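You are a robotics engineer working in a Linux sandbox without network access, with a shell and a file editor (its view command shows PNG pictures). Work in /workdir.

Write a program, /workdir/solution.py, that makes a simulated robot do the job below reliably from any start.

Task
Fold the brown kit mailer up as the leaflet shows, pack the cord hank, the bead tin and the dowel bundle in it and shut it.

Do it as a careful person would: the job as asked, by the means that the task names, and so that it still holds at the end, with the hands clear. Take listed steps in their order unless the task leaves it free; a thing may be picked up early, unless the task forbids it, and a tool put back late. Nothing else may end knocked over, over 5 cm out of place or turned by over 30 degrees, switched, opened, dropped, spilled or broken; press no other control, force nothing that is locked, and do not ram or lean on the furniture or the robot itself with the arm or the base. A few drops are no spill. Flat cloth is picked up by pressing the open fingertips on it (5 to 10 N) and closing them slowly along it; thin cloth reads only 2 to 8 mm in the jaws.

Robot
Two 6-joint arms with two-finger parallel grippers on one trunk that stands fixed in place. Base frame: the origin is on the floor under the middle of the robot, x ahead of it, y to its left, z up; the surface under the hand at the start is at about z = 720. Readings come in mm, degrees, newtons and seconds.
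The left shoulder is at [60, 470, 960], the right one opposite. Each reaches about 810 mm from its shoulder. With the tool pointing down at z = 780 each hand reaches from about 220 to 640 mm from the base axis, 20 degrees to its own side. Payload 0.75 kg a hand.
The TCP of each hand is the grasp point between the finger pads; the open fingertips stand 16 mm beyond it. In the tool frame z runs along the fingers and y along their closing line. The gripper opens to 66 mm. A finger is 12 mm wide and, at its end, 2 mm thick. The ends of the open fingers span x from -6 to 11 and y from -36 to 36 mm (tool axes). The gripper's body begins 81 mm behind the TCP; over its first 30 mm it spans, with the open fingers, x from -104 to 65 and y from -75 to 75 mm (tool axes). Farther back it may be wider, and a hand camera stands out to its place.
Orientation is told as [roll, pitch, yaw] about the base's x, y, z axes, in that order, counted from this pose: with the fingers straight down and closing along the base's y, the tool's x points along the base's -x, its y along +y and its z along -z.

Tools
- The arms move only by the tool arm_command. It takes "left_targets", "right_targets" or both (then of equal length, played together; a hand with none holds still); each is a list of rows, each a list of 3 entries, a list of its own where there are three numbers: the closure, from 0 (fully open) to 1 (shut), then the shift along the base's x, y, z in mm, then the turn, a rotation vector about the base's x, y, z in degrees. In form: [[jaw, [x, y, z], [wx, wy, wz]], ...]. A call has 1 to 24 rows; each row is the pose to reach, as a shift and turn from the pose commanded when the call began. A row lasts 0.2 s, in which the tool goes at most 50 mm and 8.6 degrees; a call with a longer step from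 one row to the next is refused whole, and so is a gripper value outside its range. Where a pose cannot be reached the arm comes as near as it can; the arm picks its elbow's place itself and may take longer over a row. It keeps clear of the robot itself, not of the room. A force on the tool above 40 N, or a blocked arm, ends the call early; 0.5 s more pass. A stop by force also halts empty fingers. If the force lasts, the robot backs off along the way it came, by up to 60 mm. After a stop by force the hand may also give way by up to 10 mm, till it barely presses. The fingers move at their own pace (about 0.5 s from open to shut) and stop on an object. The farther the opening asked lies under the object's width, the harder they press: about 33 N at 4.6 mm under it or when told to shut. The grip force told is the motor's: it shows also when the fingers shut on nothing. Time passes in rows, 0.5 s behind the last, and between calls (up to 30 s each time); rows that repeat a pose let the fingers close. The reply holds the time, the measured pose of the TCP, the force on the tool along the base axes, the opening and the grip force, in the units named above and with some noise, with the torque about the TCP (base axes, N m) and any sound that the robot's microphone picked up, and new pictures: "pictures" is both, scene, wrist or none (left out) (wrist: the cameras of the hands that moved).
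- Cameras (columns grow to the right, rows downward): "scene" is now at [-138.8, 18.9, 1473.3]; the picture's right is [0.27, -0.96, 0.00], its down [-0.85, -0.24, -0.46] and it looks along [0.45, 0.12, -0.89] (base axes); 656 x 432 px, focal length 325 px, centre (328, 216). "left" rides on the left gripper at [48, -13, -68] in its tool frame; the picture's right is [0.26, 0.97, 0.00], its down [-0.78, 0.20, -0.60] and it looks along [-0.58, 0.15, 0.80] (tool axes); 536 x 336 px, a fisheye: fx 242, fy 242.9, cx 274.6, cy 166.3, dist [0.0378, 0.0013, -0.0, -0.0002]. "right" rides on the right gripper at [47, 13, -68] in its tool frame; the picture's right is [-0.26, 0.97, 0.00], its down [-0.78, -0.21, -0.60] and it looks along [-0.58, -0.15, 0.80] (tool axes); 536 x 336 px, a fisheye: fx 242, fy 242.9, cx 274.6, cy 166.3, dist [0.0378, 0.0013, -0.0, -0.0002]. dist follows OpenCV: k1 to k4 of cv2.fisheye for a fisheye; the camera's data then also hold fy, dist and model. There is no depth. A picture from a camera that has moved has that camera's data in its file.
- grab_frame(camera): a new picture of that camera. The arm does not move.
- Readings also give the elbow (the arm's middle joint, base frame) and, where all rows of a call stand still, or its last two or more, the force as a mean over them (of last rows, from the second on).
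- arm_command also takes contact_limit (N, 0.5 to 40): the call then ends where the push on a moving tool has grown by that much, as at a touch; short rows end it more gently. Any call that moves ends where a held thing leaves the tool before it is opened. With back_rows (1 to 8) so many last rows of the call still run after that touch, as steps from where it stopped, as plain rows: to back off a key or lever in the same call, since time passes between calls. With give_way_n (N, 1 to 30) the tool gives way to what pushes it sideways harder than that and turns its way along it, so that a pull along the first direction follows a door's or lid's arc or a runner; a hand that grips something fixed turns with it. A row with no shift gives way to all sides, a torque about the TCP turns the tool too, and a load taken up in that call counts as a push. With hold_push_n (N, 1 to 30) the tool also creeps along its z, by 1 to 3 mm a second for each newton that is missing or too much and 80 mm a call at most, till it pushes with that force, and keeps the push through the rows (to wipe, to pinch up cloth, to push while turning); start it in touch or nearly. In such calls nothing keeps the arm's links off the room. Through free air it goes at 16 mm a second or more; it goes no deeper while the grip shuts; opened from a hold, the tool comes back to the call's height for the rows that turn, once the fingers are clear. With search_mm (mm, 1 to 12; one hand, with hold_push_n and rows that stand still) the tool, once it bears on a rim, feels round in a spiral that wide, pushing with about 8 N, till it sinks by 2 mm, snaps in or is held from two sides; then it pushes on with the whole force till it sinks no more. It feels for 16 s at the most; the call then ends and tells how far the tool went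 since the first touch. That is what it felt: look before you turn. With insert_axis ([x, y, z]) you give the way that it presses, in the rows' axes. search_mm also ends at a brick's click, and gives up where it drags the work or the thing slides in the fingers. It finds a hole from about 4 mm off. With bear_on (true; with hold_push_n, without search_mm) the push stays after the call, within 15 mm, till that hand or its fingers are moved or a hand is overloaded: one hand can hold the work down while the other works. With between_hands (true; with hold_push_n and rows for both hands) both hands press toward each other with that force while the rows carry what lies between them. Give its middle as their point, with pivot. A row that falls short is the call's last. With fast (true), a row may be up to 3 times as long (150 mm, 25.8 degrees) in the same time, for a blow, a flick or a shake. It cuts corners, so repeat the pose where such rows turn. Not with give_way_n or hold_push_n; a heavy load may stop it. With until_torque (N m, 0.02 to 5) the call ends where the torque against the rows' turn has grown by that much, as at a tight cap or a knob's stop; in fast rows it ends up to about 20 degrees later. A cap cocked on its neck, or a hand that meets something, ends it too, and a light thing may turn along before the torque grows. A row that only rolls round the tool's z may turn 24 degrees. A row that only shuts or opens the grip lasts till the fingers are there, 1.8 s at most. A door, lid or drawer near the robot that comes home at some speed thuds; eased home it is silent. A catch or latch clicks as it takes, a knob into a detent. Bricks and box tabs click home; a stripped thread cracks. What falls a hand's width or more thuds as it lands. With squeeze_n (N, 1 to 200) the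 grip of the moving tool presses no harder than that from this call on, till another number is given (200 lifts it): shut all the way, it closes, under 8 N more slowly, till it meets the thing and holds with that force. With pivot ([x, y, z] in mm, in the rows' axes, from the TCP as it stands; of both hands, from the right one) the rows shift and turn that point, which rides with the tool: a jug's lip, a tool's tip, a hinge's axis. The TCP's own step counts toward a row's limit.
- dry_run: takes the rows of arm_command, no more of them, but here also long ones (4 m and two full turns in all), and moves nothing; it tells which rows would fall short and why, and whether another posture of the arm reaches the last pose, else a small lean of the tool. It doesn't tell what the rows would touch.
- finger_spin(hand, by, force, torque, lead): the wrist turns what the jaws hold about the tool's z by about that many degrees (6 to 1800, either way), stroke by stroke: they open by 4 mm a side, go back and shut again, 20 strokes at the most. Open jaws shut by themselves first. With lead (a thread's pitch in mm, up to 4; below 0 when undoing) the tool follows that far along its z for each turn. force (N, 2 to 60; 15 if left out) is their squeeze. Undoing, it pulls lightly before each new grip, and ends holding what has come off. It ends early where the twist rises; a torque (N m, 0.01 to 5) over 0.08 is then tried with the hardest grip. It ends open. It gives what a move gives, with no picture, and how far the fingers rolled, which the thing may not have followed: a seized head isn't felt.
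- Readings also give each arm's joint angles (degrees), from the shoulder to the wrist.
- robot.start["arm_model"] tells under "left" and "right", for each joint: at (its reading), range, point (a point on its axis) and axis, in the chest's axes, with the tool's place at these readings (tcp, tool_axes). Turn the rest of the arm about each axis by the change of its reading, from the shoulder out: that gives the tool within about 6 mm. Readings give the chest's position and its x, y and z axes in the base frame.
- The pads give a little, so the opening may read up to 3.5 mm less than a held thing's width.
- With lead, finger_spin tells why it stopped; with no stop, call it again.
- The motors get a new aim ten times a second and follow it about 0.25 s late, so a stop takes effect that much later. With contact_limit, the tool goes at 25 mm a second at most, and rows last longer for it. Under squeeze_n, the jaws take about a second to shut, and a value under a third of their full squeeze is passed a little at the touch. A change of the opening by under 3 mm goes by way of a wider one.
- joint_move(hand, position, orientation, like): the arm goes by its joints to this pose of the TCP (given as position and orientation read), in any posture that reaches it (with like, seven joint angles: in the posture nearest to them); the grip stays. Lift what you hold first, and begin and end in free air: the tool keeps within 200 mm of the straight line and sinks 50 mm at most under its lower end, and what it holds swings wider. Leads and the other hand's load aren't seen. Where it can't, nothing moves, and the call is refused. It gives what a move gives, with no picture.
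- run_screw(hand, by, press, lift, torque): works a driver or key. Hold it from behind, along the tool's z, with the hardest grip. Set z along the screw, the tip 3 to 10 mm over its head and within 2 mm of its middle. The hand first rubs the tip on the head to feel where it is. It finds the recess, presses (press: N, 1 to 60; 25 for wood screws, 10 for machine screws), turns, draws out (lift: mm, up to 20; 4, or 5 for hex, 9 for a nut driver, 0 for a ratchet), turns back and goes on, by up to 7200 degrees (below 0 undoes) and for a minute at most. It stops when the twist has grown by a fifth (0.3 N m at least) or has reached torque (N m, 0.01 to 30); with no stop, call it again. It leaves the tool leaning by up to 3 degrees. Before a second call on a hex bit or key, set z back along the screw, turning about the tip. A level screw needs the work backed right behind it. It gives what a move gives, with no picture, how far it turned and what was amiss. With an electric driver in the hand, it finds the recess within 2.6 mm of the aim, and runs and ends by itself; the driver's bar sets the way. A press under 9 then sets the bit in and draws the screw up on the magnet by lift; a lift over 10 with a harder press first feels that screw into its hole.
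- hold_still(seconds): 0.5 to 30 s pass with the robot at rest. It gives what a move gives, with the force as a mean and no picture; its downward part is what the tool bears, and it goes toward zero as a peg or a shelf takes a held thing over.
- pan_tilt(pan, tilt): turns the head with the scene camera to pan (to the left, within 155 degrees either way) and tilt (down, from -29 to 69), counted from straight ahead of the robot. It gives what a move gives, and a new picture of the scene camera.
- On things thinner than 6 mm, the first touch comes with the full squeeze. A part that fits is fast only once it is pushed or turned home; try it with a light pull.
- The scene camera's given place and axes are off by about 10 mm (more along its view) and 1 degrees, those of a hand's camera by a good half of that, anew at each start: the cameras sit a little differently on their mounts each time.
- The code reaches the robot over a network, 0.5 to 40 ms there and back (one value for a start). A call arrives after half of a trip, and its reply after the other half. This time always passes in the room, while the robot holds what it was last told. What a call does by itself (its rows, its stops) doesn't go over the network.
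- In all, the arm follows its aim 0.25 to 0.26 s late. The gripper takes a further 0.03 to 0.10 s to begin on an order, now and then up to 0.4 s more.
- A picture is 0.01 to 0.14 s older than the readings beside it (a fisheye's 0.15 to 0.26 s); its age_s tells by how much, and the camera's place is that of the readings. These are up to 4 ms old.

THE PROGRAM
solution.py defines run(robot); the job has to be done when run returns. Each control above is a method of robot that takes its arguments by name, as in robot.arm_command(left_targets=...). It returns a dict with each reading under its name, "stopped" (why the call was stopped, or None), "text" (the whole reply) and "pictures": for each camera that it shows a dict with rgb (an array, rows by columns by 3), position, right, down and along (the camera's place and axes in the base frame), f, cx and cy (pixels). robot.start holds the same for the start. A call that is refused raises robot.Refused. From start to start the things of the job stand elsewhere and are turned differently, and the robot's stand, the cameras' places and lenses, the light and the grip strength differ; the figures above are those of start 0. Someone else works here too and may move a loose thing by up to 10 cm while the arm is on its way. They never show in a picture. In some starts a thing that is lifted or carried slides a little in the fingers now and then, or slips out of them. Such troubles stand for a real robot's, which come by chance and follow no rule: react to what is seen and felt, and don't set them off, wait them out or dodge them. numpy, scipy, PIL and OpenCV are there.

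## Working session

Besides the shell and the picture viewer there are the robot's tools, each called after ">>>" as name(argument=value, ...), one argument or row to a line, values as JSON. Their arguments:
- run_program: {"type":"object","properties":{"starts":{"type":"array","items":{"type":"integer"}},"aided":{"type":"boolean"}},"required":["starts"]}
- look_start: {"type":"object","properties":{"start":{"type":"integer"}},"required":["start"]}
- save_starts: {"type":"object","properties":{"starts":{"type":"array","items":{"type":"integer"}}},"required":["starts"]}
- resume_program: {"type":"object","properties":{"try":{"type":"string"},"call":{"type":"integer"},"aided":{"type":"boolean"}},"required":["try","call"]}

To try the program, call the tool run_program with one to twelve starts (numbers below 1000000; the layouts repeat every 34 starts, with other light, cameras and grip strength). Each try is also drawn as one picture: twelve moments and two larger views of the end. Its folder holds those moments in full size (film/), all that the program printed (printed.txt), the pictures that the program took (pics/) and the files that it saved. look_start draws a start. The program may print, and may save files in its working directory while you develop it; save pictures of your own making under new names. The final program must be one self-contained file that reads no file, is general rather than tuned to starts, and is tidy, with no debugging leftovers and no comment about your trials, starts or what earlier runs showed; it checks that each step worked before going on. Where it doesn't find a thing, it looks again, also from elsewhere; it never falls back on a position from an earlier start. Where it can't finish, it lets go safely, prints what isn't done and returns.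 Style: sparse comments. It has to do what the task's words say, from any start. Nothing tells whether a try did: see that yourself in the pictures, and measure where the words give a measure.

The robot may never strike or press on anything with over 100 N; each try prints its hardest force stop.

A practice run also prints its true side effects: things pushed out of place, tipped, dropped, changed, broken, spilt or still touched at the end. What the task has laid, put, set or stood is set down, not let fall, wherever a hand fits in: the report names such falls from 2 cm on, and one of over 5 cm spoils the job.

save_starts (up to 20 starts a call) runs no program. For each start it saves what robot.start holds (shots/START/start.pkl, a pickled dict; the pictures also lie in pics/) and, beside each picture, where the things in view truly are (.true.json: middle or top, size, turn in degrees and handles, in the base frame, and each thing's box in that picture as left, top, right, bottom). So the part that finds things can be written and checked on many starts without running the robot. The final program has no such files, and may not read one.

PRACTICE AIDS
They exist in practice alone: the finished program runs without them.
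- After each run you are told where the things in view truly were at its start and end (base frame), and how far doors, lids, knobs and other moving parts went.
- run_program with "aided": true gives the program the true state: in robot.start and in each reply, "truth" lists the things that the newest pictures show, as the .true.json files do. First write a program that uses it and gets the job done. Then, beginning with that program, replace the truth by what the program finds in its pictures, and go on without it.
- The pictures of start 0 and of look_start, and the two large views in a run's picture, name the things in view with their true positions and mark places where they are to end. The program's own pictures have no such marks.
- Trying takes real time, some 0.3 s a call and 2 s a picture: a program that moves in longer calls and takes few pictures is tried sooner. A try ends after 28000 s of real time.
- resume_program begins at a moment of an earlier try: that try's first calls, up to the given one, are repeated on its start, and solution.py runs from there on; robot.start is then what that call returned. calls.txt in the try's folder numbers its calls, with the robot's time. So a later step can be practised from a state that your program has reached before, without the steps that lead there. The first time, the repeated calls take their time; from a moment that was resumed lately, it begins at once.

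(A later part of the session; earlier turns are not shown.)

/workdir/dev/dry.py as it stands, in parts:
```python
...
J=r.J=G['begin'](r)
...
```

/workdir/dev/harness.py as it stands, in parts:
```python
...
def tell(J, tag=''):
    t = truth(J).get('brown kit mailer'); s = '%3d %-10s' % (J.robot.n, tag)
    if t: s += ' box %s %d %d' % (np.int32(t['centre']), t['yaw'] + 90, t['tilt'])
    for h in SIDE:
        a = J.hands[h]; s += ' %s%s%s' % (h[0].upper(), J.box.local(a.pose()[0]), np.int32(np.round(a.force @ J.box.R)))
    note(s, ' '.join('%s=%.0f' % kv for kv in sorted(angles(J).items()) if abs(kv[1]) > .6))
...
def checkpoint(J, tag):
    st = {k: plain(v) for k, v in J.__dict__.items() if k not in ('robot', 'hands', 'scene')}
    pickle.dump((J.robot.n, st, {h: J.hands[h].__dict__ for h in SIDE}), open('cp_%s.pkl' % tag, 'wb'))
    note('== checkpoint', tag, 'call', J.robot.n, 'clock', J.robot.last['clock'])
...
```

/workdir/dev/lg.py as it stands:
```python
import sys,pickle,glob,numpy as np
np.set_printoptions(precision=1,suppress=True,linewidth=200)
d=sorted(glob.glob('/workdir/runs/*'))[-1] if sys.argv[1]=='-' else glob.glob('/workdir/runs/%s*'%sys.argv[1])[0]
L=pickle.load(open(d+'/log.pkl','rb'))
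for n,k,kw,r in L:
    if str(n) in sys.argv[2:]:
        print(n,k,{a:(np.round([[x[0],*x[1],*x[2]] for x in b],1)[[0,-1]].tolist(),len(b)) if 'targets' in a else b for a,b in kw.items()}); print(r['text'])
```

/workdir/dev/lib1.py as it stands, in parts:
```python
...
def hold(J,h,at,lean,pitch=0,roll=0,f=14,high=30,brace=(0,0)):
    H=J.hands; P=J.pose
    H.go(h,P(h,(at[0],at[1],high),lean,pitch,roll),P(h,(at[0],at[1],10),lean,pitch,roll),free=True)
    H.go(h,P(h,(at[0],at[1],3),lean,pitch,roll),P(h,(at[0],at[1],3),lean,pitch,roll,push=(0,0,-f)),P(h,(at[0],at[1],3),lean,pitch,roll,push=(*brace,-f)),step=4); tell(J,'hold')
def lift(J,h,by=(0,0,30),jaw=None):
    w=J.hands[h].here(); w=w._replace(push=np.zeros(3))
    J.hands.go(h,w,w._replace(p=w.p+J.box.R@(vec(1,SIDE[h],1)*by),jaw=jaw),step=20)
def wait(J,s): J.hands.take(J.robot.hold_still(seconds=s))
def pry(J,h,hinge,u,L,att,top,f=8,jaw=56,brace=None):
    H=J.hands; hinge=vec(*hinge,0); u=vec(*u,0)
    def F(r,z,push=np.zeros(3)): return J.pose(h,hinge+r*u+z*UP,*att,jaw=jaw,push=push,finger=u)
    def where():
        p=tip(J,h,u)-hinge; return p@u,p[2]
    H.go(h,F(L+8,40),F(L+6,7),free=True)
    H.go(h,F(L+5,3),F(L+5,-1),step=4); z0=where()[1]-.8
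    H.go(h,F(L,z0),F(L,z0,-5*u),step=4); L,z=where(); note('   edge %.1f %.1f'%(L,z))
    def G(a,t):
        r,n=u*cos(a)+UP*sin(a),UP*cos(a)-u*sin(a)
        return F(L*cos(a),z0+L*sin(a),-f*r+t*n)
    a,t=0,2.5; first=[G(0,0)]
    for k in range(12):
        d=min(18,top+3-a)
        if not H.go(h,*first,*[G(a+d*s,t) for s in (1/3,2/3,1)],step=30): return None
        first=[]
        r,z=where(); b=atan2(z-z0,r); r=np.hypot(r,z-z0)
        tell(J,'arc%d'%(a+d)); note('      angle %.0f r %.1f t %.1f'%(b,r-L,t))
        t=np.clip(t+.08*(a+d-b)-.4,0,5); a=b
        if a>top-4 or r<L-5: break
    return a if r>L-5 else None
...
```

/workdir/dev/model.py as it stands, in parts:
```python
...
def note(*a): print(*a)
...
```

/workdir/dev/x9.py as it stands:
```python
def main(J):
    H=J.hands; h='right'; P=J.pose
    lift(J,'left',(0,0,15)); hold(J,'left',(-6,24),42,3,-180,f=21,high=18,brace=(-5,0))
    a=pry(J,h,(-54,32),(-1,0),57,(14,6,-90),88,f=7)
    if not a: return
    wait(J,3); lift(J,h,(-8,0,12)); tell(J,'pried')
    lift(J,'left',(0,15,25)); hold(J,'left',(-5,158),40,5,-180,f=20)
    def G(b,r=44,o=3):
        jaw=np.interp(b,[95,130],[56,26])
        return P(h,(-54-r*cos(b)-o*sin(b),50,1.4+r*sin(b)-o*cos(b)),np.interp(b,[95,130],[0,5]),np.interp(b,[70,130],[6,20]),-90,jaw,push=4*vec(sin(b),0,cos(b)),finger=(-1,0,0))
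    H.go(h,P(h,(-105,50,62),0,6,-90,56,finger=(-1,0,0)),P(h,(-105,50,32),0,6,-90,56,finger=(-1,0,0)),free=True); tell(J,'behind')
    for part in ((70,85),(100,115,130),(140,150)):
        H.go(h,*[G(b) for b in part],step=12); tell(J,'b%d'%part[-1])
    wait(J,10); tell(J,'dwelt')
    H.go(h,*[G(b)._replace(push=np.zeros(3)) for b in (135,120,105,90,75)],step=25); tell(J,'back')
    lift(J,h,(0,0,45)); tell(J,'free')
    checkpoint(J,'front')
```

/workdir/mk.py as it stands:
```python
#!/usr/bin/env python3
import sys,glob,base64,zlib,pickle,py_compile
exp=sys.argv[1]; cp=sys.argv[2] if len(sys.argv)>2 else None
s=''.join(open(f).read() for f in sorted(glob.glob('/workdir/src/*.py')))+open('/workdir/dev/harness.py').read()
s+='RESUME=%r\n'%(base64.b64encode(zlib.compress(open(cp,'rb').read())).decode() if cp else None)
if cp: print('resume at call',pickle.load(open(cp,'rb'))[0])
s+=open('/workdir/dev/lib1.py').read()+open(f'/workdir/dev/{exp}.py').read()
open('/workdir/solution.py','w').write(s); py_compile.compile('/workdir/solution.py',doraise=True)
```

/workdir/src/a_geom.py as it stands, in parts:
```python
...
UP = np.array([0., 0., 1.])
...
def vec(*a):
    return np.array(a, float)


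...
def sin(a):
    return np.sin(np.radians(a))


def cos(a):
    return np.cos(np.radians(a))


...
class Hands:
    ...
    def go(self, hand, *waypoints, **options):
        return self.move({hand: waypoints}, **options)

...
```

View /workdir/start0/pics/000_scene.png

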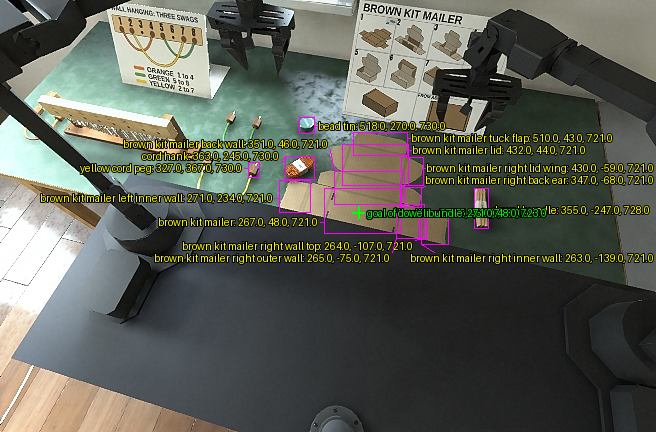

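```bash
cd /workdir; ls runs/028_start14 runs/028_start14/film; cut -c1-260 runs/028_start14/out.txt; cat src/b_view.py src/c_blank.py
```

```text
runs/028_start14:
calls.txt
film
film.png
log.pkl
out.txt
printed.txt
solution.py

runs/028_start14/film:
00_115s.png
01_115s.png
02_115s.png
03_122s.png
04_122s.png
05_122s.png
06_122s.png
07_122s.png
08_122s.png
09_125s.png
10_125s.png
11_125s.png
 60 hold       box [393  11 721] -1 0 L[-5.9 22.7  3.8][ 1  8 32] R[-93.2 -57.7  39.7][-4 -7  1] B=80 Lid=1 lBE=-1 rBE=-1 rT=1
   edge 58.4 2.1
 64 arc18      box [393  11 721] -1 0 L[-5.8 22.5  3.7][ 1  8 32] R[-51.9 -49.7  19.3][ 0  0 -7] B=80 Lid=1 lBE=-1 rBE=-1 rT=1
      angle 31 r -28.6 t 2.5


# ---------------------------------------------------------------- pictures

def sample(image, px):
    px = np.asarray(px, np.float32)
    return cv2.remap(image, px[..., 0], px[..., 1], cv2.INTER_LINEAR, borderMode=cv2.BORDER_REPLICATE)


class View:
    def __init__(self, picture, arm=None):
        self.data, self.arm = picture, arm
        self.rgb = cv2.GaussianBlur(np.asarray(picture['rgb'], np.float32), (0, 0), .6)
        self.red = np.ascontiguousarray(self.rgb[..., 0])
        self.brown = self.rgb @ np.float32([1, -.75, -.25])
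        self.p, self.R = camera_pose(picture)
        if arm:
            self.seat, self.gap = arm.seat, arm.gap
            R = self.R @ arm.seat[1].T
            self.q = inverse(arm.name, self.p - R @ arm.seat[0], R)
            self.p, self.R = self.placed(arm.offset, arm.mount)

    def seated(self, mount):
        return self.seat[0] + mount[3:], turn(mount[:3]) @ self.seat[1]

    def placed(self, offset, mount):
        p, R = forward(self.arm.name, self.q + offset)
        seat_p, seat_R = self.seated(mount)
        return p + R @ seat_p, R @ seat_R

    def project(self, points, pose=None):
        p, R = pose or (self.p, self.R)
        X, c = (points - p) @ R, self.data
        if 'dist' in c:
            r = np.maximum(np.hypot(X[..., 0], X[..., 1]), 1e-9)
            t, k = np.arctan2(r, X[..., 2]), c['dist']
            t2 = t * t
            scale = t * (1 + t2 * (k[0] + t2 * (k[1] + t2 * (k[2] + t2 * k[3])))) / r
        else:
            scale = 1 / np.maximum(X[..., 2], 1e-6)
        return np.stack([c['f'] * scale * X[..., 0] + c['cx'], c.get('fy', c['f']) * scale * X[..., 1] + c['cy']], -1)

    def inside(self, px, border=4):
        h, w = self.red.shape
        ok = (px[..., 0] > border) & (px[..., 0] < w - 1 - border) & (px[..., 1] > border) & (px[..., 1] < h - 1 - border)
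        if 'dist' in self.data:
            ok &= np.hypot(px[..., 0] - self.data['cx'], px[..., 1] - self.data['cy']) < 262
        return ok

    def plan(self, xs, ys, z):
        """The picture laid flat on a level plane, and where it shows that plane."""
        X, Y = np.meshgrid(xs, ys, indexing='ij')
        px = self.project(np.stack([X, Y, np.full_like(X, z)], -1))
        return sample(self.rgb, px), self.inside(px)

    def across(self, points, along, outward, pose=None):
        """Pixels of edge points and their outward normals in the picture."""
        px = self.project(points, pose)
        t = self.project(points + .5 * along, pose) - px
        n = unit(np.stack([t[:, 1], -t[:, 0]], 1) + 1e-12)
        return px, n * np.sign(((self.project(points + .5 * outward, pose) - px) * n).sum(1))[:, None]


def steps(image, px, n, reach):
    """How much the picture falls outward, every half pixel within reach."""
    s = np.arange(-reach - 1, reach + 1.01, .5)
    line = sample(image, px[:, None] + s[None, :, None] * n[:, None])
    return s[2:-2], line[:, :-4] - line[:, 4:], line[:, :-4]


def peaks(s, score):
    k, i = np.clip(score.argmax(1), 1, len(s) - 2), np.arange(len(score))
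    a, b, c = score[i, k - 1], score[i, k], score[i, k + 1]
    return s[k] + .5 * np.clip(.5 * (a - c) / np.minimum(a - 2 * b + c, -1e-6), -1, 1), (i, k)


def card_map(rgb, seen):
    """1 on card, -1 on the table, 0 where it is neither."""
    tint = (rgb @ np.float32([1, -.75, -.25])) / (rgb.mean(-1) + 12)
    bright = rgb[..., 0] > .4 * np.percentile(rgb[..., 0][seen & (tint > .05)], 75) if (seen & (tint > .05)).any() else seen
    return np.float32(((tint > .05) & (tint < .5) & bright) * 1. - ((tint < -.03) & (rgb[..., 1] > .95 * rgb[..., 2]))) * seen


# ---------------------------------------------------------------- the flat blank
# Box frame: origin under the base's middle, x toward the lid, y to the left.

RIM = [(269, 0), (269, 58), (266, 69), (259, 76), (250, 79), (217.5, 79), (217.5, 83.5), (211, 83.5), (192, 132),
       (159, 132), (135, 116), (122, 105), (116, 94), None, (109, 92), (108, 114), (93, 139), (61, 139), None,
       (55, 141), (55, 151), (51, 151), (48, 213), (40, 213), None, (15, 213), (0, 213), (-15, 213), None, (-40, 213),
       (-48, 213), (-51, 151), (-55, 151), (-55, 141), None, (-61, 139), (-93, 139), (-108, 114), (-109, 92),
       (-111, 88), (-111, 20)]
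SLOTS = [(39, 85), (17, 85), (17, 89), (39, 89), None, (-17, 85), (-39, 85), (-39, 89), (-17, 89)]
OUTLINE = np.array([p for p in RIM if p] + [(p[0], -p[1]) for p in RIM[::-1] if p], float)


def rim_points(line, spacing=5.):
    points, normals = [], []
    for a, b in zip(line, line[1:]):
        if a and b and np.hypot(b[0] - a[0], b[1] - a[1]) > 6:
            a, b = vec(*a), vec(*b)
            t, n = unit(b - a), max(1, int(np.linalg.norm(b - a) / spacing))
            for f in (np.arange(n) + .5) / n:
                p = a + 1.5 * t + (b - a - 3 * t) * f
                points += [(p[0], p[1], CARD), (p[0], -p[1], CARD)]
                normals += [(t[1], -t[0], 0), (t[1], t[0], 0)]
    return np.array(points), np.array(normals)


BLANK = rim_points(RIM + [None] + SLOTS)


class Frame:
    def __init__(self, x, y, yaw):
        self.x, self.y, self.yaw = x, y, yaw
        self.origin, self.R = vec(x, y, TABLE), rz(yaw)

    def __call__(self, *p):
        return self.origin + np.asarray(p[0] if len(p) == 1 else p, float) @ self.R.T

    def local(self, p):
        return (p - self.origin) @ self.R

    def values(self):
        return vec(self.x, self.y, self.yaw)


def search_blank(view, near, reach, yaws, scales=(1.,), cell=4.):
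    """The place where the blank's shape best covers what looks like card."""
    span = int(300 / cell)
    grid = np.arange(-span - int(reach / cell), span + int(reach / cell) + 1) * cell
    seen = card_map(*view.plan(near[0] + grid, near[1] + grid, TABLE + CARD))
    best = (-np.inf,)
    for yaw in yaws:
        for scale in scales:
            shape = np.zeros((2 * span + 1,) * 2, np.uint8)
            corners = (OUTLINE @ rz(yaw)[:2, :2].T * scale / cell + span)[:, ::-1]
            cv2.fillPoly(shape, [np.int32(corners * 16)], 1, shift=4)
            band = cv2.dilate(shape, np.ones((13, 13))) - cv2.erode(shape, np.ones((13, 13)))
            weight = np.float32(band * (2. * shape - 1) + .25 * shape)
            score = cv2.matchTemplate(seen, weight, cv2.TM_CCORR) / np.abs(weight).sum()
            i, j = np.unravel_index(score.argmax(), score.shape)
            if score[i, j] > best[0]:
                best = score[i, j], Frame(near[0] + grid[i + span], near[1] + grid[j + span], yaw), scale
    return best


def blank_edges(view, frame, pose, reach):
    """Points of the blank's rim, the pixels where they are found and the normals there."""
    points, out = frame(BLANK[0]), BLANK[1] @ frame.R.T
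    points[:, 2] -= CARD / 2 * (((pose[0] - points) * out).sum(1) > 0)
    px, n = view.across(points, np.cross(out, UP), out, pose)
    s, tint, _ = steps(view.brown, px, n, reach)
    _, fall, level = steps(view.red, px, n, reach)
    off, at = peaks(s, tint if reach > 3 else np.where(tint > 2, fall, 0))
    ok = view.inside(px) & (tint[at] > 5) & (level[at] - fall[at] > .3 * level[at])
    return frame.local(points[ok]), (px + off[:, None] * n)[ok], n[ok]


def edge_misses(view, frame, pose, edges):
    return ((view.project(frame(edges[0]), pose) - edges[1]) * edges[2]).sum(1)


def fit_camera(view, frame, pose, reaches=(18, 12, 8, 5, 3, 3)):
    """Moves the camera till the blank fits its picture; gives the pose and the edges that fit."""
    def moved(x):
        return pose[0] + x[3:], turn(x[:3]) @ pose[1]
    x = np.zeros(6)
    for reach in reaches:
        edges = blank_edges(view, frame, moved(x), reach)
        x = least_squares(lambda x: np.r_[edge_misses(view, frame, moved(x), edges) * 6 / reach, x[:3] / 4, x[3:] / 15],
                          x, loss='cauchy', max_nfev=12).x
    good = np.abs(edge_misses(view, frame, moved(x), edges)) < 1.2
    return moved(x), tuple(e[good] for e in edges), good.mean() if len(good) else 0.


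def match_blank(view, frame):
    """Where a hand's camera stands in the box frame, or None."""
    _, found, scale = search_blank(view, frame.origin, 88, frame.yaw + np.arange(-12, 13, 3), (.9, .95, 1, 1.05, 1.1))
    back = frame.R @ found.R.T
    guess = frame.origin + back @ (view.p - found.origin) / scale, back @ view.R
    fits = [fit_camera(view, frame, pose) for pose in (guess, (view.p, view.R))]
    (p, R), edges, share = max(fits, key=lambda f: len(f[1][0]))
    return (frame.local(p), frame.R.T @ R) if len(edges[0]) > 70 and share > .65 else None


# ---------------------------------------------------------------- calibration

def finger_edges(gap):
    """Outline of the fingertips in the tool frame: points, directions, outward directions."""
    lines = [((7.3, -.4, 15.6), (-.2, -.4, 15.6), (0, 0, 1), 5), ((-1.9, -.2, 13.6), (-13.4, 2.7, -20), (-1, 0, 0), 10),
             ((8.7, 1.8, 13.6), (14.3, 10.2, -10), (1, 0, 0), 10)]
    rows = []
    for s in (1, -1):
        for a, b, out, count in lines:
            a, b = (vec(p[0], s * (gap / 2 + p[1]), p[2]) for p in (a, b))
            rows += [(a + (b - a) * f, unit(b - a), out) for f in np.linspace(0, 1, count)]
    return tuple(np.array(column, float) for column in zip(*rows))


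def match_fingers(views):
    """The fingertips' edges in pictures taken with the same opening."""
    view = views[0]
    image = np.mean([np.log(v.rgb.mean(-1) + 8) for v in views], 0)
    points, along, out = finger_edges(view.gap)
    p, R = view.seat
    px, n = view.across(points, along, out, view.seat)
    grid = np.arange(-15, 15.1, 1.25)
    shifts = np.stack(np.meshgrid(grid, grid, grid), -1).reshape(-1, 3)
    px = view.project(points[None] - shifts[:, None], view.seat)
    x = shifts[np.minimum(sample(image, px + 2.5 * n) - sample(image, px - 2.5 * n), .7).sum(1).argmax()]
    for reach in (5, 3, 3):
        px, n = view.across(points, along, out, (p + x, R))
        s, fall, _ = steps(np.exp(image), px, n, reach)
        off, at = peaks(s, -fall)
        ok = fall[at] < -8
        edges = points[ok], (px + off[:, None] * n)[ok], n[ok]
        x = least_squares(lambda x: ((view.project(edges[0], (p + x, R)) - edges[1]) * edges[2]).sum(1), x, loss='cauchy').x
    return view, edges, x


def solve_calibration(hands, frame, matches, fingers):
    """Joint offsets, camera mounts and the blank's place, from all pictures at once."""
    spread = np.r_[np.tile(np.r_[1.5, 1, 1, 3, 2, 3, [.7] * 3, [6] * 3], 2), 30, 30, 5]
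    start = np.r_[np.zeros(24), frame.values()]
    part = {'left': slice(0, 12), 'right': slice(12, 24)}
    marks = np.array([(x, y, z) for x in (-40, 40) for y in (-40, 40) for z in (0, 120)], float)

    def misses(x):
        box, out = Frame(*x[24:]), []
        for view, (p, R) in matches:
            mine = x[part[view.arm.name]]
            told_p, told_R = view.placed(mine[:6], mine[6:])
            out.append((box.local(told_p + marks @ told_R.T) - p - marks @ R.T).ravel())
        return np.array(out)

    def residual(x):
        out = [misses(x).ravel() / 1.7, (x - start) / spread]
        for view, edges, _ in fingers:
            pose = view.seated(x[part[view.arm.name]][6:])
            out.append(((view.project(edges[0], pose) - edges[1]) * edges[2]).sum(1) / 1.5)
        return np.concatenate(out)

    x = start.copy()
    for view, _, shift in fingers:
        x[part[view.arm.name]][9:] = shift
    x = least_squares(residual, x, x_scale=spread, loss='soft_l1').x
    for h in SIDE:
        hands[h].offset, hands[h].mount = x[part[h]][:6], x[part[h]][6:]
    return Frame(*x[24:]), np.sqrt((misses(x) ** 2).mean(1))
```

```bash
cd /workdir; ls tmp pics | head -120; ls shots/14 shots/14/pics; python3 - <<'E'
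import json
for t in json.load(open([f for f in __import__('glob').glob('/workdir/shots/14/pics/*scene.true.json')][0])): print(t) if 1 else 0
E
```

```text
pics:

tmp:
a.jpg
b.jpg
fits.pkl
lay.py
m1.py
m2.py
parts.py
rect.py
sheet0.jpg
sheet1.jpg
sheet2.jpg
sum.py
t1.py
t10.py
t11.py
t12.py
t13.py
t14.py
t15.py
t2.py
t3.py
t4.py
t5.py
t6.py
t7.py
t8.py
t9.py
und.py
shots/14:
pics
start.pkl

shots/14/pics:
000_left.json
000_left.png
000_left.true.json
000_right.json
000_right.png
000_right.true.json
000_scene.json
000_scene.png
000_scene.true.json
time_s
things
```

View /workdir/runs/028_start14/film.png

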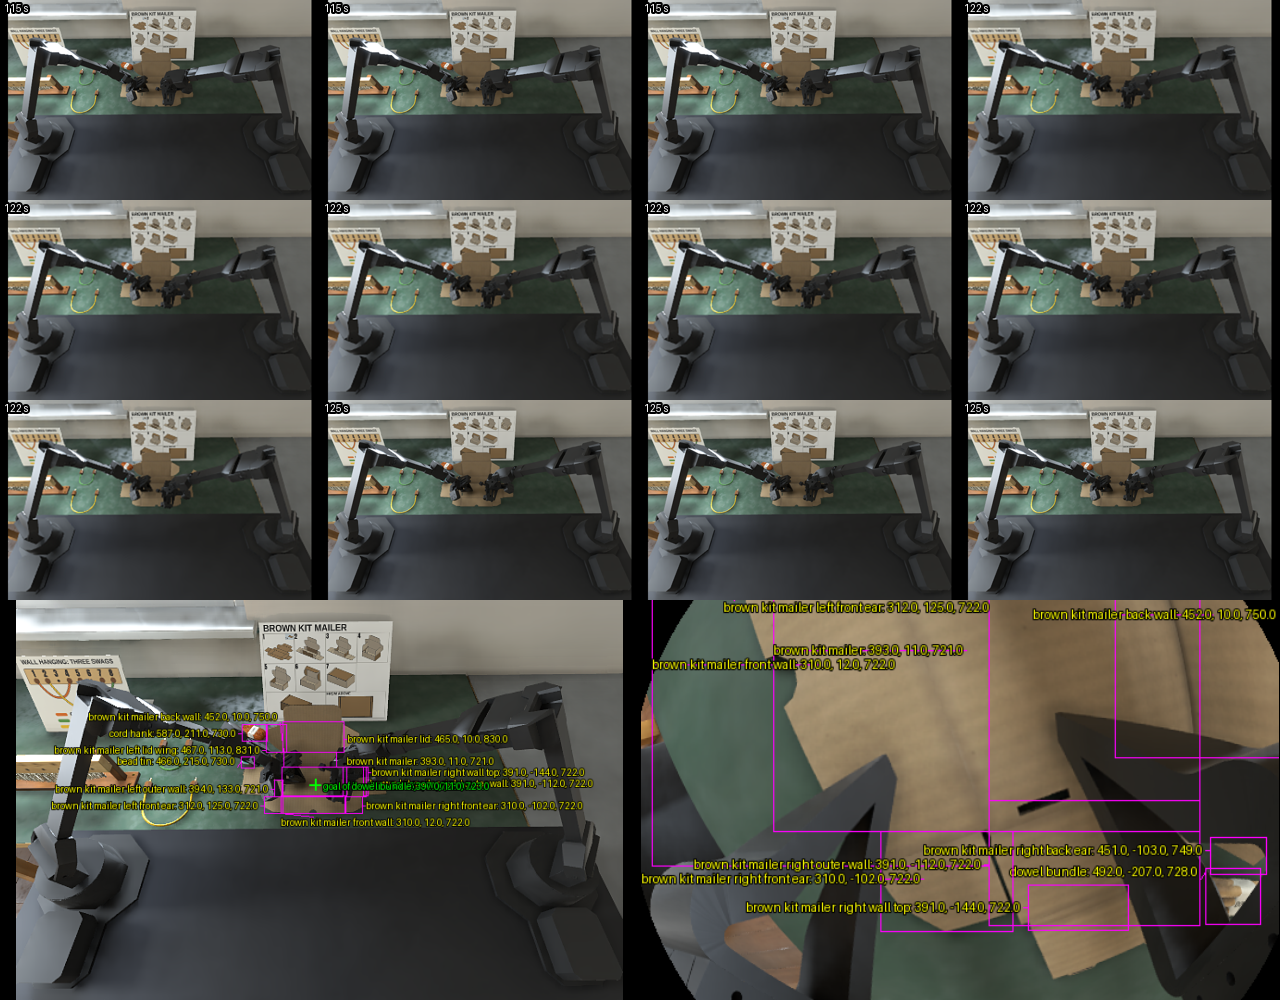

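```bash
cd /workdir; sed -i 's/a=pry(J,h,(-54,32),(-1,0),57,(14,6,-90),88,f=7)/a=pry(J,h,(-54,36),(-1,0),57,(0,6,-90),88,f=8)/' dev/x9.py; ./mk.py x9 runs/026_start14/cp_front0.pkl; python3 dev/dry.py
```

```text
resume at call 57
call 63 hands 23 apart
call 64 hands 18 apart
call 65 hands 9 apart
call 66 hands 7 apart
call 67 hands 12 apart
call 68 hands 13 apart
call 70 hands 21 apart
call 71 hands 20 apart
dry run ok, 37 s
```

>>> resume_program(
  try="026_start14",
  call=57,
  aided=true,
)

```text
start 14: the program ran to its end; ended at 158 s after 25 calls; force stops 0; side effects: kit box left roll is still touched; kit box left inner is still touched; picture: runs/029_start14/film.png
truly, at the start (base frame, mm): brown kit mailer middle [343.0, 16.0, 721.0], turned -91.0 degrees; cord hank middle [587.0, 211.0, 730.0], turned -115.0 degrees; brown kit mailer inside top [347.0, 16.0, 723.0], turned -91.0 degrees; bead tin middle [462.0, 215.0, 730.0], turned 17.0 degrees; dowel bundle middle [479.0, -205.0, 728.0], turned -31.0 degrees; brown kit mailer right back ear middle [423.0, -99.0, 721.0], turned to 0.0 degrees (shut 90.0, open 0.0); brown kit mailer right outer wall middle [341.0, -107.0, 721.0], turned to -0.0 degrees (shut 90.0, open 0.0); brown kit mailer right wall top middle [340.0, -139.0, 721.0], turned to 0.0 degrees (shut 90.0, open 0.0); brown kit mailer right inner wall middle [339.0, -171.0, 721.0], turned to 0.0 degrees (shut 90.0, open 0.0); brown kit mailer right lid wing middle [506.0, -91.0, 721.0], turned to 0.0 degrees (shut 90.0, open 0.0); brown kit mailer back wall middle [427.0, 14.0, 721.0], turned to -0.0 degrees (shut 90.0, open 0.0); brown kit mailer right front ear middle [259.0, -96.0, 721.0], turned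 to -0.0 degrees (shut 90.0, open 0.0); brown kit mailer left wall top middle [347.0, 171.0, 721.0], turned to 0.0 degrees (shut 90.0, open 0.0); brown kit mailer left inner wall middle [347.0, 202.0, 721.0], turned to 0.0 degrees (shut 90.0, open 0.0); brown kit mailer left outer wall middle [346.0, 138.0, 721.0], turned to -0.0 degrees (shut 90.0, open 0.0); brown kit mailer lid middle [508.0, 12.0, 721.0], turned to -0.0 degrees (shut 90.0, open 0.0)
truly, at the end (base frame, mm): brown kit mailer middle [429.0, 16.0, 722.0], turned -78.0 degrees; cord hank middle [587.0, 211.0, 730.0], turned -115.0 degrees; brown kit mailer inside top [432.0, 17.0, 723.0], turned -78.0 degrees; bead tin middle [466.0, 215.0, 730.0], turned 18.0 degrees; dowel bundle middle [550.0, -208.0, 728.0], turned -68.0 degrees; brown kit mailer left wall top middle [396.0, 168.0, 721.0], turned to -0.8 degrees (shut 90.0, open 0.0); brown kit mailer left inner wall middle [389.0, 199.0, 721.0], turned to 0.9 degrees (shut 90.0, open 0.0); brown kit mailer left outer wall middle [403.0, 136.0, 722.0], turned to -0.1 degrees (shut 90.0, open 0.0); brown kit mailer left back ear middle [463.0, 140.0, 748.0], turned to -1.1 degrees (shut 90.0, open 0.0); brown kit mailer front wall middle [358.0, 1.0, 744.0], turned to 50.1 degrees (shut 90.0, open 0.0); brown kit mailer left front ear middle [335.0, 112.0, 743.0], turned to 0.6 degrees (shut 90.0, open 0.0); brown kit mailer right front ear middle [383.0, -110.0, 743.0], turned to 0.0 degrees (shut 90.0, open 0.0); brown kit mailer left lid wing middle [481.0, 133.0, 830.0], turned to 0.1 degrees (shut 90.0, open 0.0); brown kit mailer right outer wall middle [455.0, -104.0, 721.0], turned to 0.0 degrees (shut 90.0, open 0.0); brown kit mailer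 right lid wing middle [517.0, -69.0, 832.0], turned to 20.7 degrees (shut 90.0, open 0.0); brown kit mailer lid middle [503.0, 32.0, 830.0], turned to 1.0 degrees (shut 90.0, open 0.0)
truly, parts that move: brown kit mailer right back ear turns from 90 (shut) to 0 (open) degrees: 0 at the start, -1.1 to 0 on the way, -1.1 at the end; brown kit mailer right outer wall turns from 90 (shut) to 0 (open) degrees: -0 at the start, -0 to 0.1 on the way, 0 at the end; brown kit mailer right wall top turns from 90 (shut) to 0 (open) degrees: 0 at the start, 0 to 1 on the way, 0.8 at the end; brown kit mailer right inner wall turns from 90 (shut) to 0 (open) degrees: 0 at the start, 0 to 0 on the way, 0 at the end; brown kit mailer right lid wing turns from 90 (shut) to 0 (open) degrees: 0 at the start, 0 to 20.8 on the way, 20.7 at the end; brown kit mailer back wall turns from 90 (shut) to 0 (open) degrees: -0 at the start, -0 to 79.7 on the way, 78.2 at the end; brown kit mailer right front ear turns from 90 (shut) to 0 (open) degrees: -0 at the start, -0 to -0 on the way, 0 at the end; brown kit mailer left wall top turns from 90 (shut) to 0 (open) degrees: 0 at the start, -0.8 to 0 on the way, -0.8 at the end
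```

```bash
cd /workdir; cut -c1-260 $(ls -d runs/* | tail -1)/out.txt
```

```text
 60 hold       box [393  11 721] -1 0 L[-5.5 23.1  3.7][-1  8 29] R[-93.2 -57.7  39.7][-4 -7  1] B=80 Lid=1 lBE=-1 rBE=-1 rT=1
   edge 58.1 3.5
 64 arc18      box [393  11 721] 0 0 L[-5.3 23.   3.7][ 2  5 27] R[-81.9 -36.3  18.1][-9  4 -9] B=80 F=12 Lid=1 lBE=-1 rBE=-1 rT=1
      angle 13 r -0.7 t 2.5
 65 arc31      box [393  11 721] 0 0 L[-5.1 22.9  3.7][ 2  5 26] R[-78.  -36.5  28.9][-8  6 -7] B=80 F=24 Lid=1 lBE=-1 rBE=-1 rT=1
      angle 25 r -0.9 t 2.5
 66 arc42      box [393  11 721] 0 0 L[-5.1 22.8  3.7][ 2  5 28] R[-72.4 -36.6  37.8][-10   3  -5] B=80 F=34 Lid=1 lBE=-1 rBE=-1 rT=1
      angle 36 r -1.2 t 2.6
 67 arc53      box [393  11 721] 0 0 L[-4.9 22.8  3.7][ 0  6 28] R[-66.1 -36.8  45.2][-10   2  -3] B=80 F=44 Lid=1 lBE=-1 rBE=-1 rT=1
      angle 45 r -1.3 t 2.8
 68 arc63      box [393  11 721] 0 0 L[-4.9 22.8  3.6][ 1  6 30] R[-53.4 -36.7  55.1][-14  -9   8] B=80 F=60 Lid=1 lBE=-1 rBE=-1 rT=1 rW=21
      angle 62 r -0.9 t 3.0
 69 arc79      box [393  11 721] 0 0 L[-4.9 22.8  3.6][ 1  6 29] R[-38.3 -37.2  61.1][-11 -10  12] B=80 F=76 Lid=1 lBE=-1 rBE=-1 rT=1 rW=21
      angle 78 r -0.6 t 2.8
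 70 arc91      box [393  11 721] 0 0 L[-5.  22.8  3.6][ 1  7 29] R[-23.8 -37.2  62.4][-8 -8 11] B=80 F=90 Lid=1 lBE=-1 rBE=-1 rT=1 rW=21
      angle 92 r -0.5 t 2.5
 72 pried      box [393  11 721] 0 0 L[-5.1 22.7  3.7][ 1  6 30] R[-35.  -35.3  70.6][ 8 13 -5] B=80 F=50 Lid=1 lBE=-1 rBE=-1 rT=1 rW=21
 75 hold       box [393  11 722] 0 0 L[ -2.9 158.3   2.4][-2  0 22] R[-35.6 -36.3  71.2][ 7 10 -4] B=79 F=50 Lid=1 lBE=-1 rBE=-1 rW=21
 76 behind     box [393  11 722] 0 0 L[ -2.9 158.4   2.3][-3  2 22] R[-76.5 -49.9  36.3][1 2 4] B=79 F=50 lBE=-1 rBE=-1 rT=1
 77 b85        box [401  11 722] 3 0 L[ -2.9 158.4   2.2][-2  1 22] R[-26.2 -54.3  48. ][ 5 10 -3] B=79 F=80 Lid=1 lBE=-1 lI=1 rBE=-1 rT=1 rW=21
 78 b130       box [417  14 721] 8 0 L[ -1.9 159.1   2.2][-1  1 23] R[-13.8 -55.4  36.6][ 3  9 -3] B=79 F=88 lBE=-1 lI=1 rBE=-1 rT=1 rW=21
 79 b150       box [427  16 722] 12 0 L[ -1.5 159.5   2.4][-2  1 22] R[ -7.4 -54.3  23.5][-9 -9  4] B=78 F=71 lBE=-1 lI=1 rBE=-1 rT=1
 80 dwelt      box [428  16 721] 12 0 L[ -1.5 159.2   2.5][-1  1 23] R[ -4.9 -54.6  23. ][-7 -7  4] B=78 F=70 lBE=-1 lI=1 rBE=-1 rT=1
 81 back       box [429  16 722] 12 0 L[ -1.5 159.2   2.5][-1  1 23] R[-39.  -51.2  45.4][-5 -7  1] B=78 F=50 lBE=-1 lI=1 rBE=-1 rT=1 rW=21
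 82 free       box [429  16 722] 12 0 L[ -1.5 159.2   2.5][-1  1 23] R[-38.5 -51.5  85.7][ 0  1 -6] B=78 F=50 Lid=1 lBE=-1 lI=1 rT=1 rW=21
== checkpoint front call 82 clock 157.7
```

```bash
cd /workdir; cat > dev/x9.py <<'E'
def main(J):
    H=J.hands; h='right'; P=J.pose
    lift(J,'left',(0,0,15)); hold(J,'left',(-6,24),42,3,-180,f=21,high=18,brace=(-5,0))
    a=pry(J,h,(-54,38),(-1,0),57,(0,6,-90),78,f=8)
    if not a: return
    wait(J,3); lift(J,h,(-8,0,12)); tell(J,'pried')
    lift(J,'left',(0,15,25)); hold(J,'left',(12,130),42,5,-180,f=20)
    def G(b,r=46,o=3,f=4):
        return P(h,(-54-r*cos(b)-o*sin(b),-55,1.4+r*sin(b)-o*cos(b)),0,np.interp(b,[70,130],[4,14]),-90,0,push=f*vec(sin(b),0,cos(b)))
    H.go(h,P(h,(-80,0,75),0,4,-90,0),P(h,(-106,-55,62),0,4,-90,0),P(h,(-104,-55,32),0,4,-90,0),free=True); tell(J,'behind')
    checkpoint(J,'behind')
    for part in ((55,70,85),(100,115,130),(140,150),(158,)):
        H.go(h,*[G(b) for b in part],step=12); tell(J,'b%d'%part[-1])
    wait(J,8); tell(J,'dwelt')
    H.go(h,*[G(b,f=0) for b in (135,120,105,90,75)],step=25); tell(J,'back')
    lift(J,h,(0,0,45)); lift(J,'left',(0,20,50)); tell(J,'free')
    checkpoint(J,'front')
E
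./mk.py x9 runs/026_start14/cp_front0.pkl; python3 dev/dry.py
```

```text
resume at call 57
call 63 hands 24 apart
call 64 hands 18 apart
call 65 hands 10 apart
call 66 hands 9 apart
call 67 hands 13 apart
call 68 hands 14 apart
call 70 hands 22 apart
call 71 hands 22 apart
call 75 hands 23 apart
call 76 hands 19 apart
 75 b85        L[ 12. 130.   3.][ 0 -1  0] R[-61.  55.  47.][0 0 0] 
 76 b130       L[ 12. 130.   3.][ 0 -1  0] R[-26.7  55.   38.6][0 0 0] 
Traceback (most recent call last):
  File "/workdir/dev/dry.py", line 26, in <module>
    try: G['main'](J); print('dry run ok, %.0f s'%r.clock)
         ~~~~~~~~~^^^
  File "solution.py", line 720, in main
    H.go(h,*[G(b) for b in part],step=12); tell(J,'b%d'%part[-1])
    ~~~~^^^^^^^^^^^^^^^^^^^^^^^^^^^^^^^^^
  File "solution.py", line 225, in go
    return self.move({hand: waypoints}, **options)
           ~~~~~~~~~^^^^^^^^^^^^^^^^^^^^^^^^^^^^^^
  File "solution.py", line 195, in move
    raise Trouble("a place is out of the %s hand's reach" % arm.name)
dry.Trouble: a place is out of the right hand's reach
```

```bash
cd /workdir; sed -i 's/-55,1.4+r\*sin(b)-o\*cos(b)),0,/-45,1.4+r*sin(b)-o*cos(b)),20,/; s/P(h,(-80,0,75),0,4,-90,0),P(h,(-106,-55,62),0,4,-90,0),P(h,(-104,-55,32),0,4,-90,0)/P(h,(-80,0,75),10,4,-90,0),P(h,(-106,-45,62),20,4,-90,0),P(h,(-104,-45,32),20,4,-90,0)/; s/(12,130),42/(12,120),42/' dev/x9.py; ./mk.py x9 runs/026_start14/cp_front0.pkl; python3 dev/dry.py | tail -3
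```

```text
resume at call 57
call 70 hands 22 apart
call 71 hands 22 apart
dry run ok, 38 s
```

>>> resume_program(
  try="026_start14",
  call=57,
  aided=true,
)

```text
start 14: the program ran to its end; ended at 124 s after 7 calls; force stops 0; side effects: kit box is still touched; picture: runs/030_start14/film.png
truly, at the start (base frame, mm): brown kit mailer middle [343.0, 16.0, 721.0], turned -91.0 degrees; cord hank middle [587.0, 211.0, 730.0], turned -115.0 degrees; brown kit mailer inside top [347.0, 16.0, 723.0], turned -91.0 degrees; bead tin middle [462.0, 215.0, 730.0], turned 17.0 degrees; dowel bundle middle [479.0, -205.0, 728.0], turned -31.0 degrees; brown kit mailer right back ear middle [423.0, -99.0, 721.0], turned to 0.0 degrees (shut 90.0, open 0.0); brown kit mailer right outer wall middle [341.0, -107.0, 721.0], turned to -0.0 degrees (shut 90.0, open 0.0); brown kit mailer right wall top middle [340.0, -139.0, 721.0], turned to 0.0 degrees (shut 90.0, open 0.0); brown kit mailer right inner wall middle [339.0, -171.0, 721.0], turned to 0.0 degrees (shut 90.0, open 0.0); brown kit mailer right lid wing middle [506.0, -91.0, 721.0], turned to 0.0 degrees (shut 90.0, open 0.0); brown kit mailer back wall middle [427.0, 14.0, 721.0], turned to -0.0 degrees (shut 90.0, open 0.0); brown kit mailer right front ear middle [259.0, -96.0, 721.0], turned to -0.0 degrees (shut 90.0, open 0.0); brown kit mailer left wall top middle [347.0, 171.0, 721.0], turned to 0.0 degrees (shut 90.0, open 0.0); brown kit mailer left inner wall middle [347.0, 202.0, 721.0], turned to 0.0 degrees (shut 90.0, open 0.0); brown kit mailer left outer wall middle [346.0, 138.0, 721.0], turned to -0.0 degrees (shut 90.0, open 0.0); brown kit mailer lid middle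 [508.0, 12.0, 721.0], turned to -0.0 degrees (shut 90.0, open 0.0)
truly, at the end (base frame, mm): brown kit mailer middle [393.0, 11.0, 721.0], turned -91.0 degrees; cord hank middle [587.0, 211.0, 730.0], turned -115.0 degrees; brown kit mailer inside top [397.0, 11.0, 723.0], turned -91.0 degrees; bead tin middle [466.0, 215.0, 730.0], turned 18.0 degrees; dowel bundle middle [492.0, -207.0, 728.0], turned -34.0 degrees; brown kit mailer right outer wall middle [391.0, -112.0, 722.0], turned to 0.0 degrees (shut 90.0, open 0.0); brown kit mailer back wall middle [452.0, 10.0, 750.0], turned to 79.7 degrees (shut 90.0, open 0.0); brown kit mailer front wall middle [310.0, 12.0, 721.0], turned to 0.0 degrees (shut 90.0, open 0.0); brown kit mailer right front ear middle [310.0, -102.0, 722.0], turned to 0.0 degrees (shut 90.0, open 0.0); brown kit mailer left outer wall middle [394.0, 133.0, 721.0], turned to 0.0 degrees (shut 90.0, open 0.0); brown kit mailer right back ear middle [451.0, -103.0, 749.0], turned to -1.1 degrees (shut 90.0, open 0.0); brown kit mailer right wall top middle [391.0, -144.0, 722.0], turned to 1.0 degrees (shut 90.0, open 0.0); brown kit mailer left back ear middle [453.0, 124.0, 749.0], turned to -1.1 degrees (shut 90.0, open 0.0); brown kit mailer left front ear middle [312.0, 125.0, 722.0], turned to 0.6 degrees (shut 90.0, open 0.0); brown kit mailer right lid wing middle [457.0, -92.0, 832.0], turned to 20.8 degrees (shut 90.0, open 0.0); brown kit mailer lid middle [465.0, 10.0, 830.0], turned to 1.2 degrees (shut 90.0, open 0.0)
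truly, parts that move: brown kit mailer right back ear turns from 90 (shut) to 0 (open) degrees: 0 at the start, -1.1 to 0 on the way, -1.1 at the end; brown kit mailer right outer wall turns from 90 (shut) to 0 (open) degrees: -0 at the start, -0 to 0.1 on the way, 0 at the end; brown kit mailer right wall top turns from 90 (shut) to 0 (open) degrees: 0 at the start, 0 to 1 on the way, 1 at the end; brown kit mailer right inner wall turns from 90 (shut) to 0 (open) degrees: 0 at the start, 0 to 0 on the way, 0 at the end; brown kit mailer right lid wing turns from 90 (shut) to 0 (open) degrees: 0 at the start, 0 to 20.8 on the way, 20.8 at the end; brown kit mailer back wall turns from 90 (shut) to 0 (open) degrees: -0 at the start, -0 to 79.7 on the way, 79.7 at the end; brown kit mailer right front ear turns from 90 (shut) to 0 (open) degrees: -0 at the start, -0 to -0 on the way, 0 at the end; brown kit mailer left wall top turns from 90 (shut) to 0 (open) degrees: 0 at the start, 0 to 0 on the way, 0 at the end
```

```bash
cd /workdir; cut -c1-260 $(ls -d runs/* | tail -1)/out.txt; python3 dev/lg.py - 61 62 63 64 | cut -c1-700
```

```text
 60 hold       box [393  11 721] -1 0 L[-5.9 22.7  3.8][ 1  8 32] R[-93.2 -57.7  39.7][-4 -7  1] B=80 Lid=1 lBE=-1 rBE=-1 rT=1
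   edge 33.0 4.6
 64 arc18      box [393  11 721] -1 0 L[-5.9 22.6  3.7][ 2  8 32] R[-20.2 -56.9  19.5][-1 -1 -4] B=80 Lid=1 lBE=-1 rBE=-1 rT=1 rW=21
      angle 114 r -18.2 t 2.5
61 arm_command {'right_targets': ([[0.2, 2.0, 20.2, 2.0, 0.3, -0.2, 0.0], [0.2, 7.1, 20.5, -30.9, 0.6, -0.4, -0.3]], 2), 'pictures': 'none'}
clock: 120.7
left_position: [372.2, 38.3, 731.0]
left_orientation: [40.0, 5.5, 175.5]
left_contact_force: [1.9, 7.2, 30.7]
left_ft_torque: [-0.19, -0.03, -0.05]
left_finger_gap: 0.0
left_grasp_force: 21.0
left_joint angles: [44.6, 45.7, 0.0, 98.5, 81.9, 26.6, 144.6]
left_elbow: [242.9, 290.0, 1127.1]
right_position: [306.0, -33.5, 747.0]
right_orientation: [4.7, -1.3, -89.2]
right_contact_force: [-4.5, -8.0, 3.3]
right_ft_torque: [-0.19, 0.17, -0.06]
right_finger_gap: 56.0
right_grasp_force: 0.1
right_joint angles: [62.5, 45.9, 0.0, 80.9, -6.0, 52.2, 155.2]
right_elbow: [179.2, -242.0, 1126.2]
right joints allow a turn about the tool's z of: [20.0, -330.0]
chest position: [-0.5, -0.0, 959.9]
chest axes: [[1.0, 0.0, 0.0004], [0.0, 1.0, -0.0001], [-0.0004, 0.0001, 1.0]]
head pan, tilt: [0.0, 57.9]
62 arm_command {'right_targets': ([[0.2, 0.7, 0.2, -1.7, 0.4, -0.1, -0.2], [0.2, 1.2, 0.3, -7.7, 0.4, -0.1, -0.2]], 3), 'pictures': 'none'}
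clock: 121.8
left_position: [372.3, 38.3, 730.9]
left_orientation: [40.0, 5.5, 175.5]
left_contact_force: [0.9, 7.2, 32.2]
left_ft_torque: [-0.26, 0.06, -0.09]
left_finger_gap: 0.0
left_grasp_force: 21.0
left_joint angles: [44.6, 45.7, 0.0, 98.5, 82.0, 26.6, 144.6]
left_elbow: [242.9, 290.0, 1127.1]
right_position: [309.7, -30.9, 743.7]
right_orientation: [5.0, -0.2, -89.4]
right_contact_force: [-1.5, -3.6, 9.1]
right_ft_torque: [-0.31, 0.24, 0.09]
right_finger_gap: 56.0
right_grasp_force: 0.3
right_joint angles: [62.1, 46.3, 0.0, 80.8, -5.8, 50.7, 155.1]
right_elbow: [181.1, -242.1, 1124.1]
right joints allow a turn about the tool's z of: [20.0, -330.0]
chest position: [-0.6, -0.1, 959.9]
chest axes: [[1.0, 0.0, 0.0004], [0.0, 1.0, 0.0], [-0.0004, 0.0, 1.0]]
head pan, tilt: [0.0, 57.9]
63 arm_command {'right_targets': ([[0.2, 2.0, -0.5, 3.5, -0.2, 0.1, 0.4], [0.2, 24.8, -9.2, 9.1, 0.1, -0.7, -1.5]], 3), 'pictures': 'none'}
clock: 123.0
left_position: [372.2, 38.2, 730.9]
left_orientation: [40.0, 5.5, 175.5]
left_contact_force: [0.5, 7.3, 32.5]
left_ft_torque: [-0.2, 0.04, -0.07]
left_finger_gap: 0.0
left_grasp_force: 21.0
left_joint angles: [44.6, 45.7, 0.0, 98.6, 82.1, 26.6, 144.5]
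left_elbow: [242.9, 290.0, 1127.1]
right_position: [334.0, -44.4, 745.1]
right_orientation: [5.2, -0.5, -91.4]
right_contact_force: [-3.7, -5.8, 1.1]
right_ft_torque: [0.15, 0.07, -0.07]
right_finger_gap: 56.0
right_grasp_force: 0.0
right_joint angles: [59.1, 46.4, 0.0, 80.4, -6.2, 51.2, 154.2]
right_elbow: [193.1, -248.0, 1124.1]
right joints allow a turn about the tool's z of: [20.0, -330.0]
chest position: [-0.6, -0.0, 959.9]
chest axes: [[1.0, 0.0, 0.0004], [0.0, 1.0, -0.0001], [-0.0004, 0.0001, 1.0]]
head pan, tilt: [0.0, 57.9]
64 arm_command {'right_targets': ([[0.2, 34.7, -8.7, -1.6, -0.1, -0.2, -1.2], [0.2, 40.2, -6.3, 20.8, 1.0, -1.0, -1.4]], 4), 'pictures': 'none'}
clock: 124.3
left_position: [372.2, 38.2, 730.9]
left_orientation: [40.1, 5.5, 175.5]
left_contact_force: [1.6, 7.6, 31.5]
left_ft_torque: [-0.22, 0.05, -0.14]
left_finger_gap: 0.0
left_grasp_force: 20.5
left_joint angles: [44.6, 45.7, 0.0, 98.6, 82.2, 26.6, 144.4]
left_elbow: [242.9, 290.0, 1127.1]
right_position: [372.4, -51.2, 756.8]
right_orientation: [5.8, -0.3, -92.6]
right_contact_force: [-1.3, -1.3, -4.2]
right_ft_torque: [0.18, -0.2, 0.05]
right_finger_gap: 56.0
right_grasp_force: 0.1
right_joint angles: [55.2, 47.3, 0.0, 75.8, -6.2, 54.1, 151.2]
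right_elbow: [209.1, -256.1, 1120.0]
right joints allow a turn about the tool's z of: [20.0, -320.0]
chest position: [-0.5, -0.0, 959.9]
chest axes: [[1.0, 0.0, 0.0004], [0.0, 1.0, -0.0001], [-0.0004, 0.0001, 1.0]]
head pan, tilt: [0.0, 57.9]
```

```bash
cd /workdir; python3 - <<'E'
s=open('dev/lib1.py').read()
s=s.replace("""    H.go(h,F(L+5,3),F(L+5,-1),step=4); z0=where()[1]-.8
    H.go(h,F(L,z0),F(L,z0,-5*u),step=4); L,z=where(); note('   edge %.1f %.1f'%(L,z))
""","""    H.go(h,F(L+5,3),F(L+5,0),F(L+5,0,-5*UP),step=4); z0=where()[1]
    H.go(h,F(L,z0,-5*UP-3*u),F(L,z0,-5*UP-f*u),step=4); L,z=where(); note('   edge %.1f %.1f %.1f'%(L,z,z0))
    H.go(h,F(L,z0,-2*UP-f*u)); L,z0=where(); note('   edge %.1f %.1f'%(L,z0))
""")
open('dev/lib1.py','w').write(s)
E
./mk.py x9 runs/026_start14/cp_front0.pkl; python3 dev/dry.py | tail -1
```

```text
resume at call 57
dry run ok, 39 s
```

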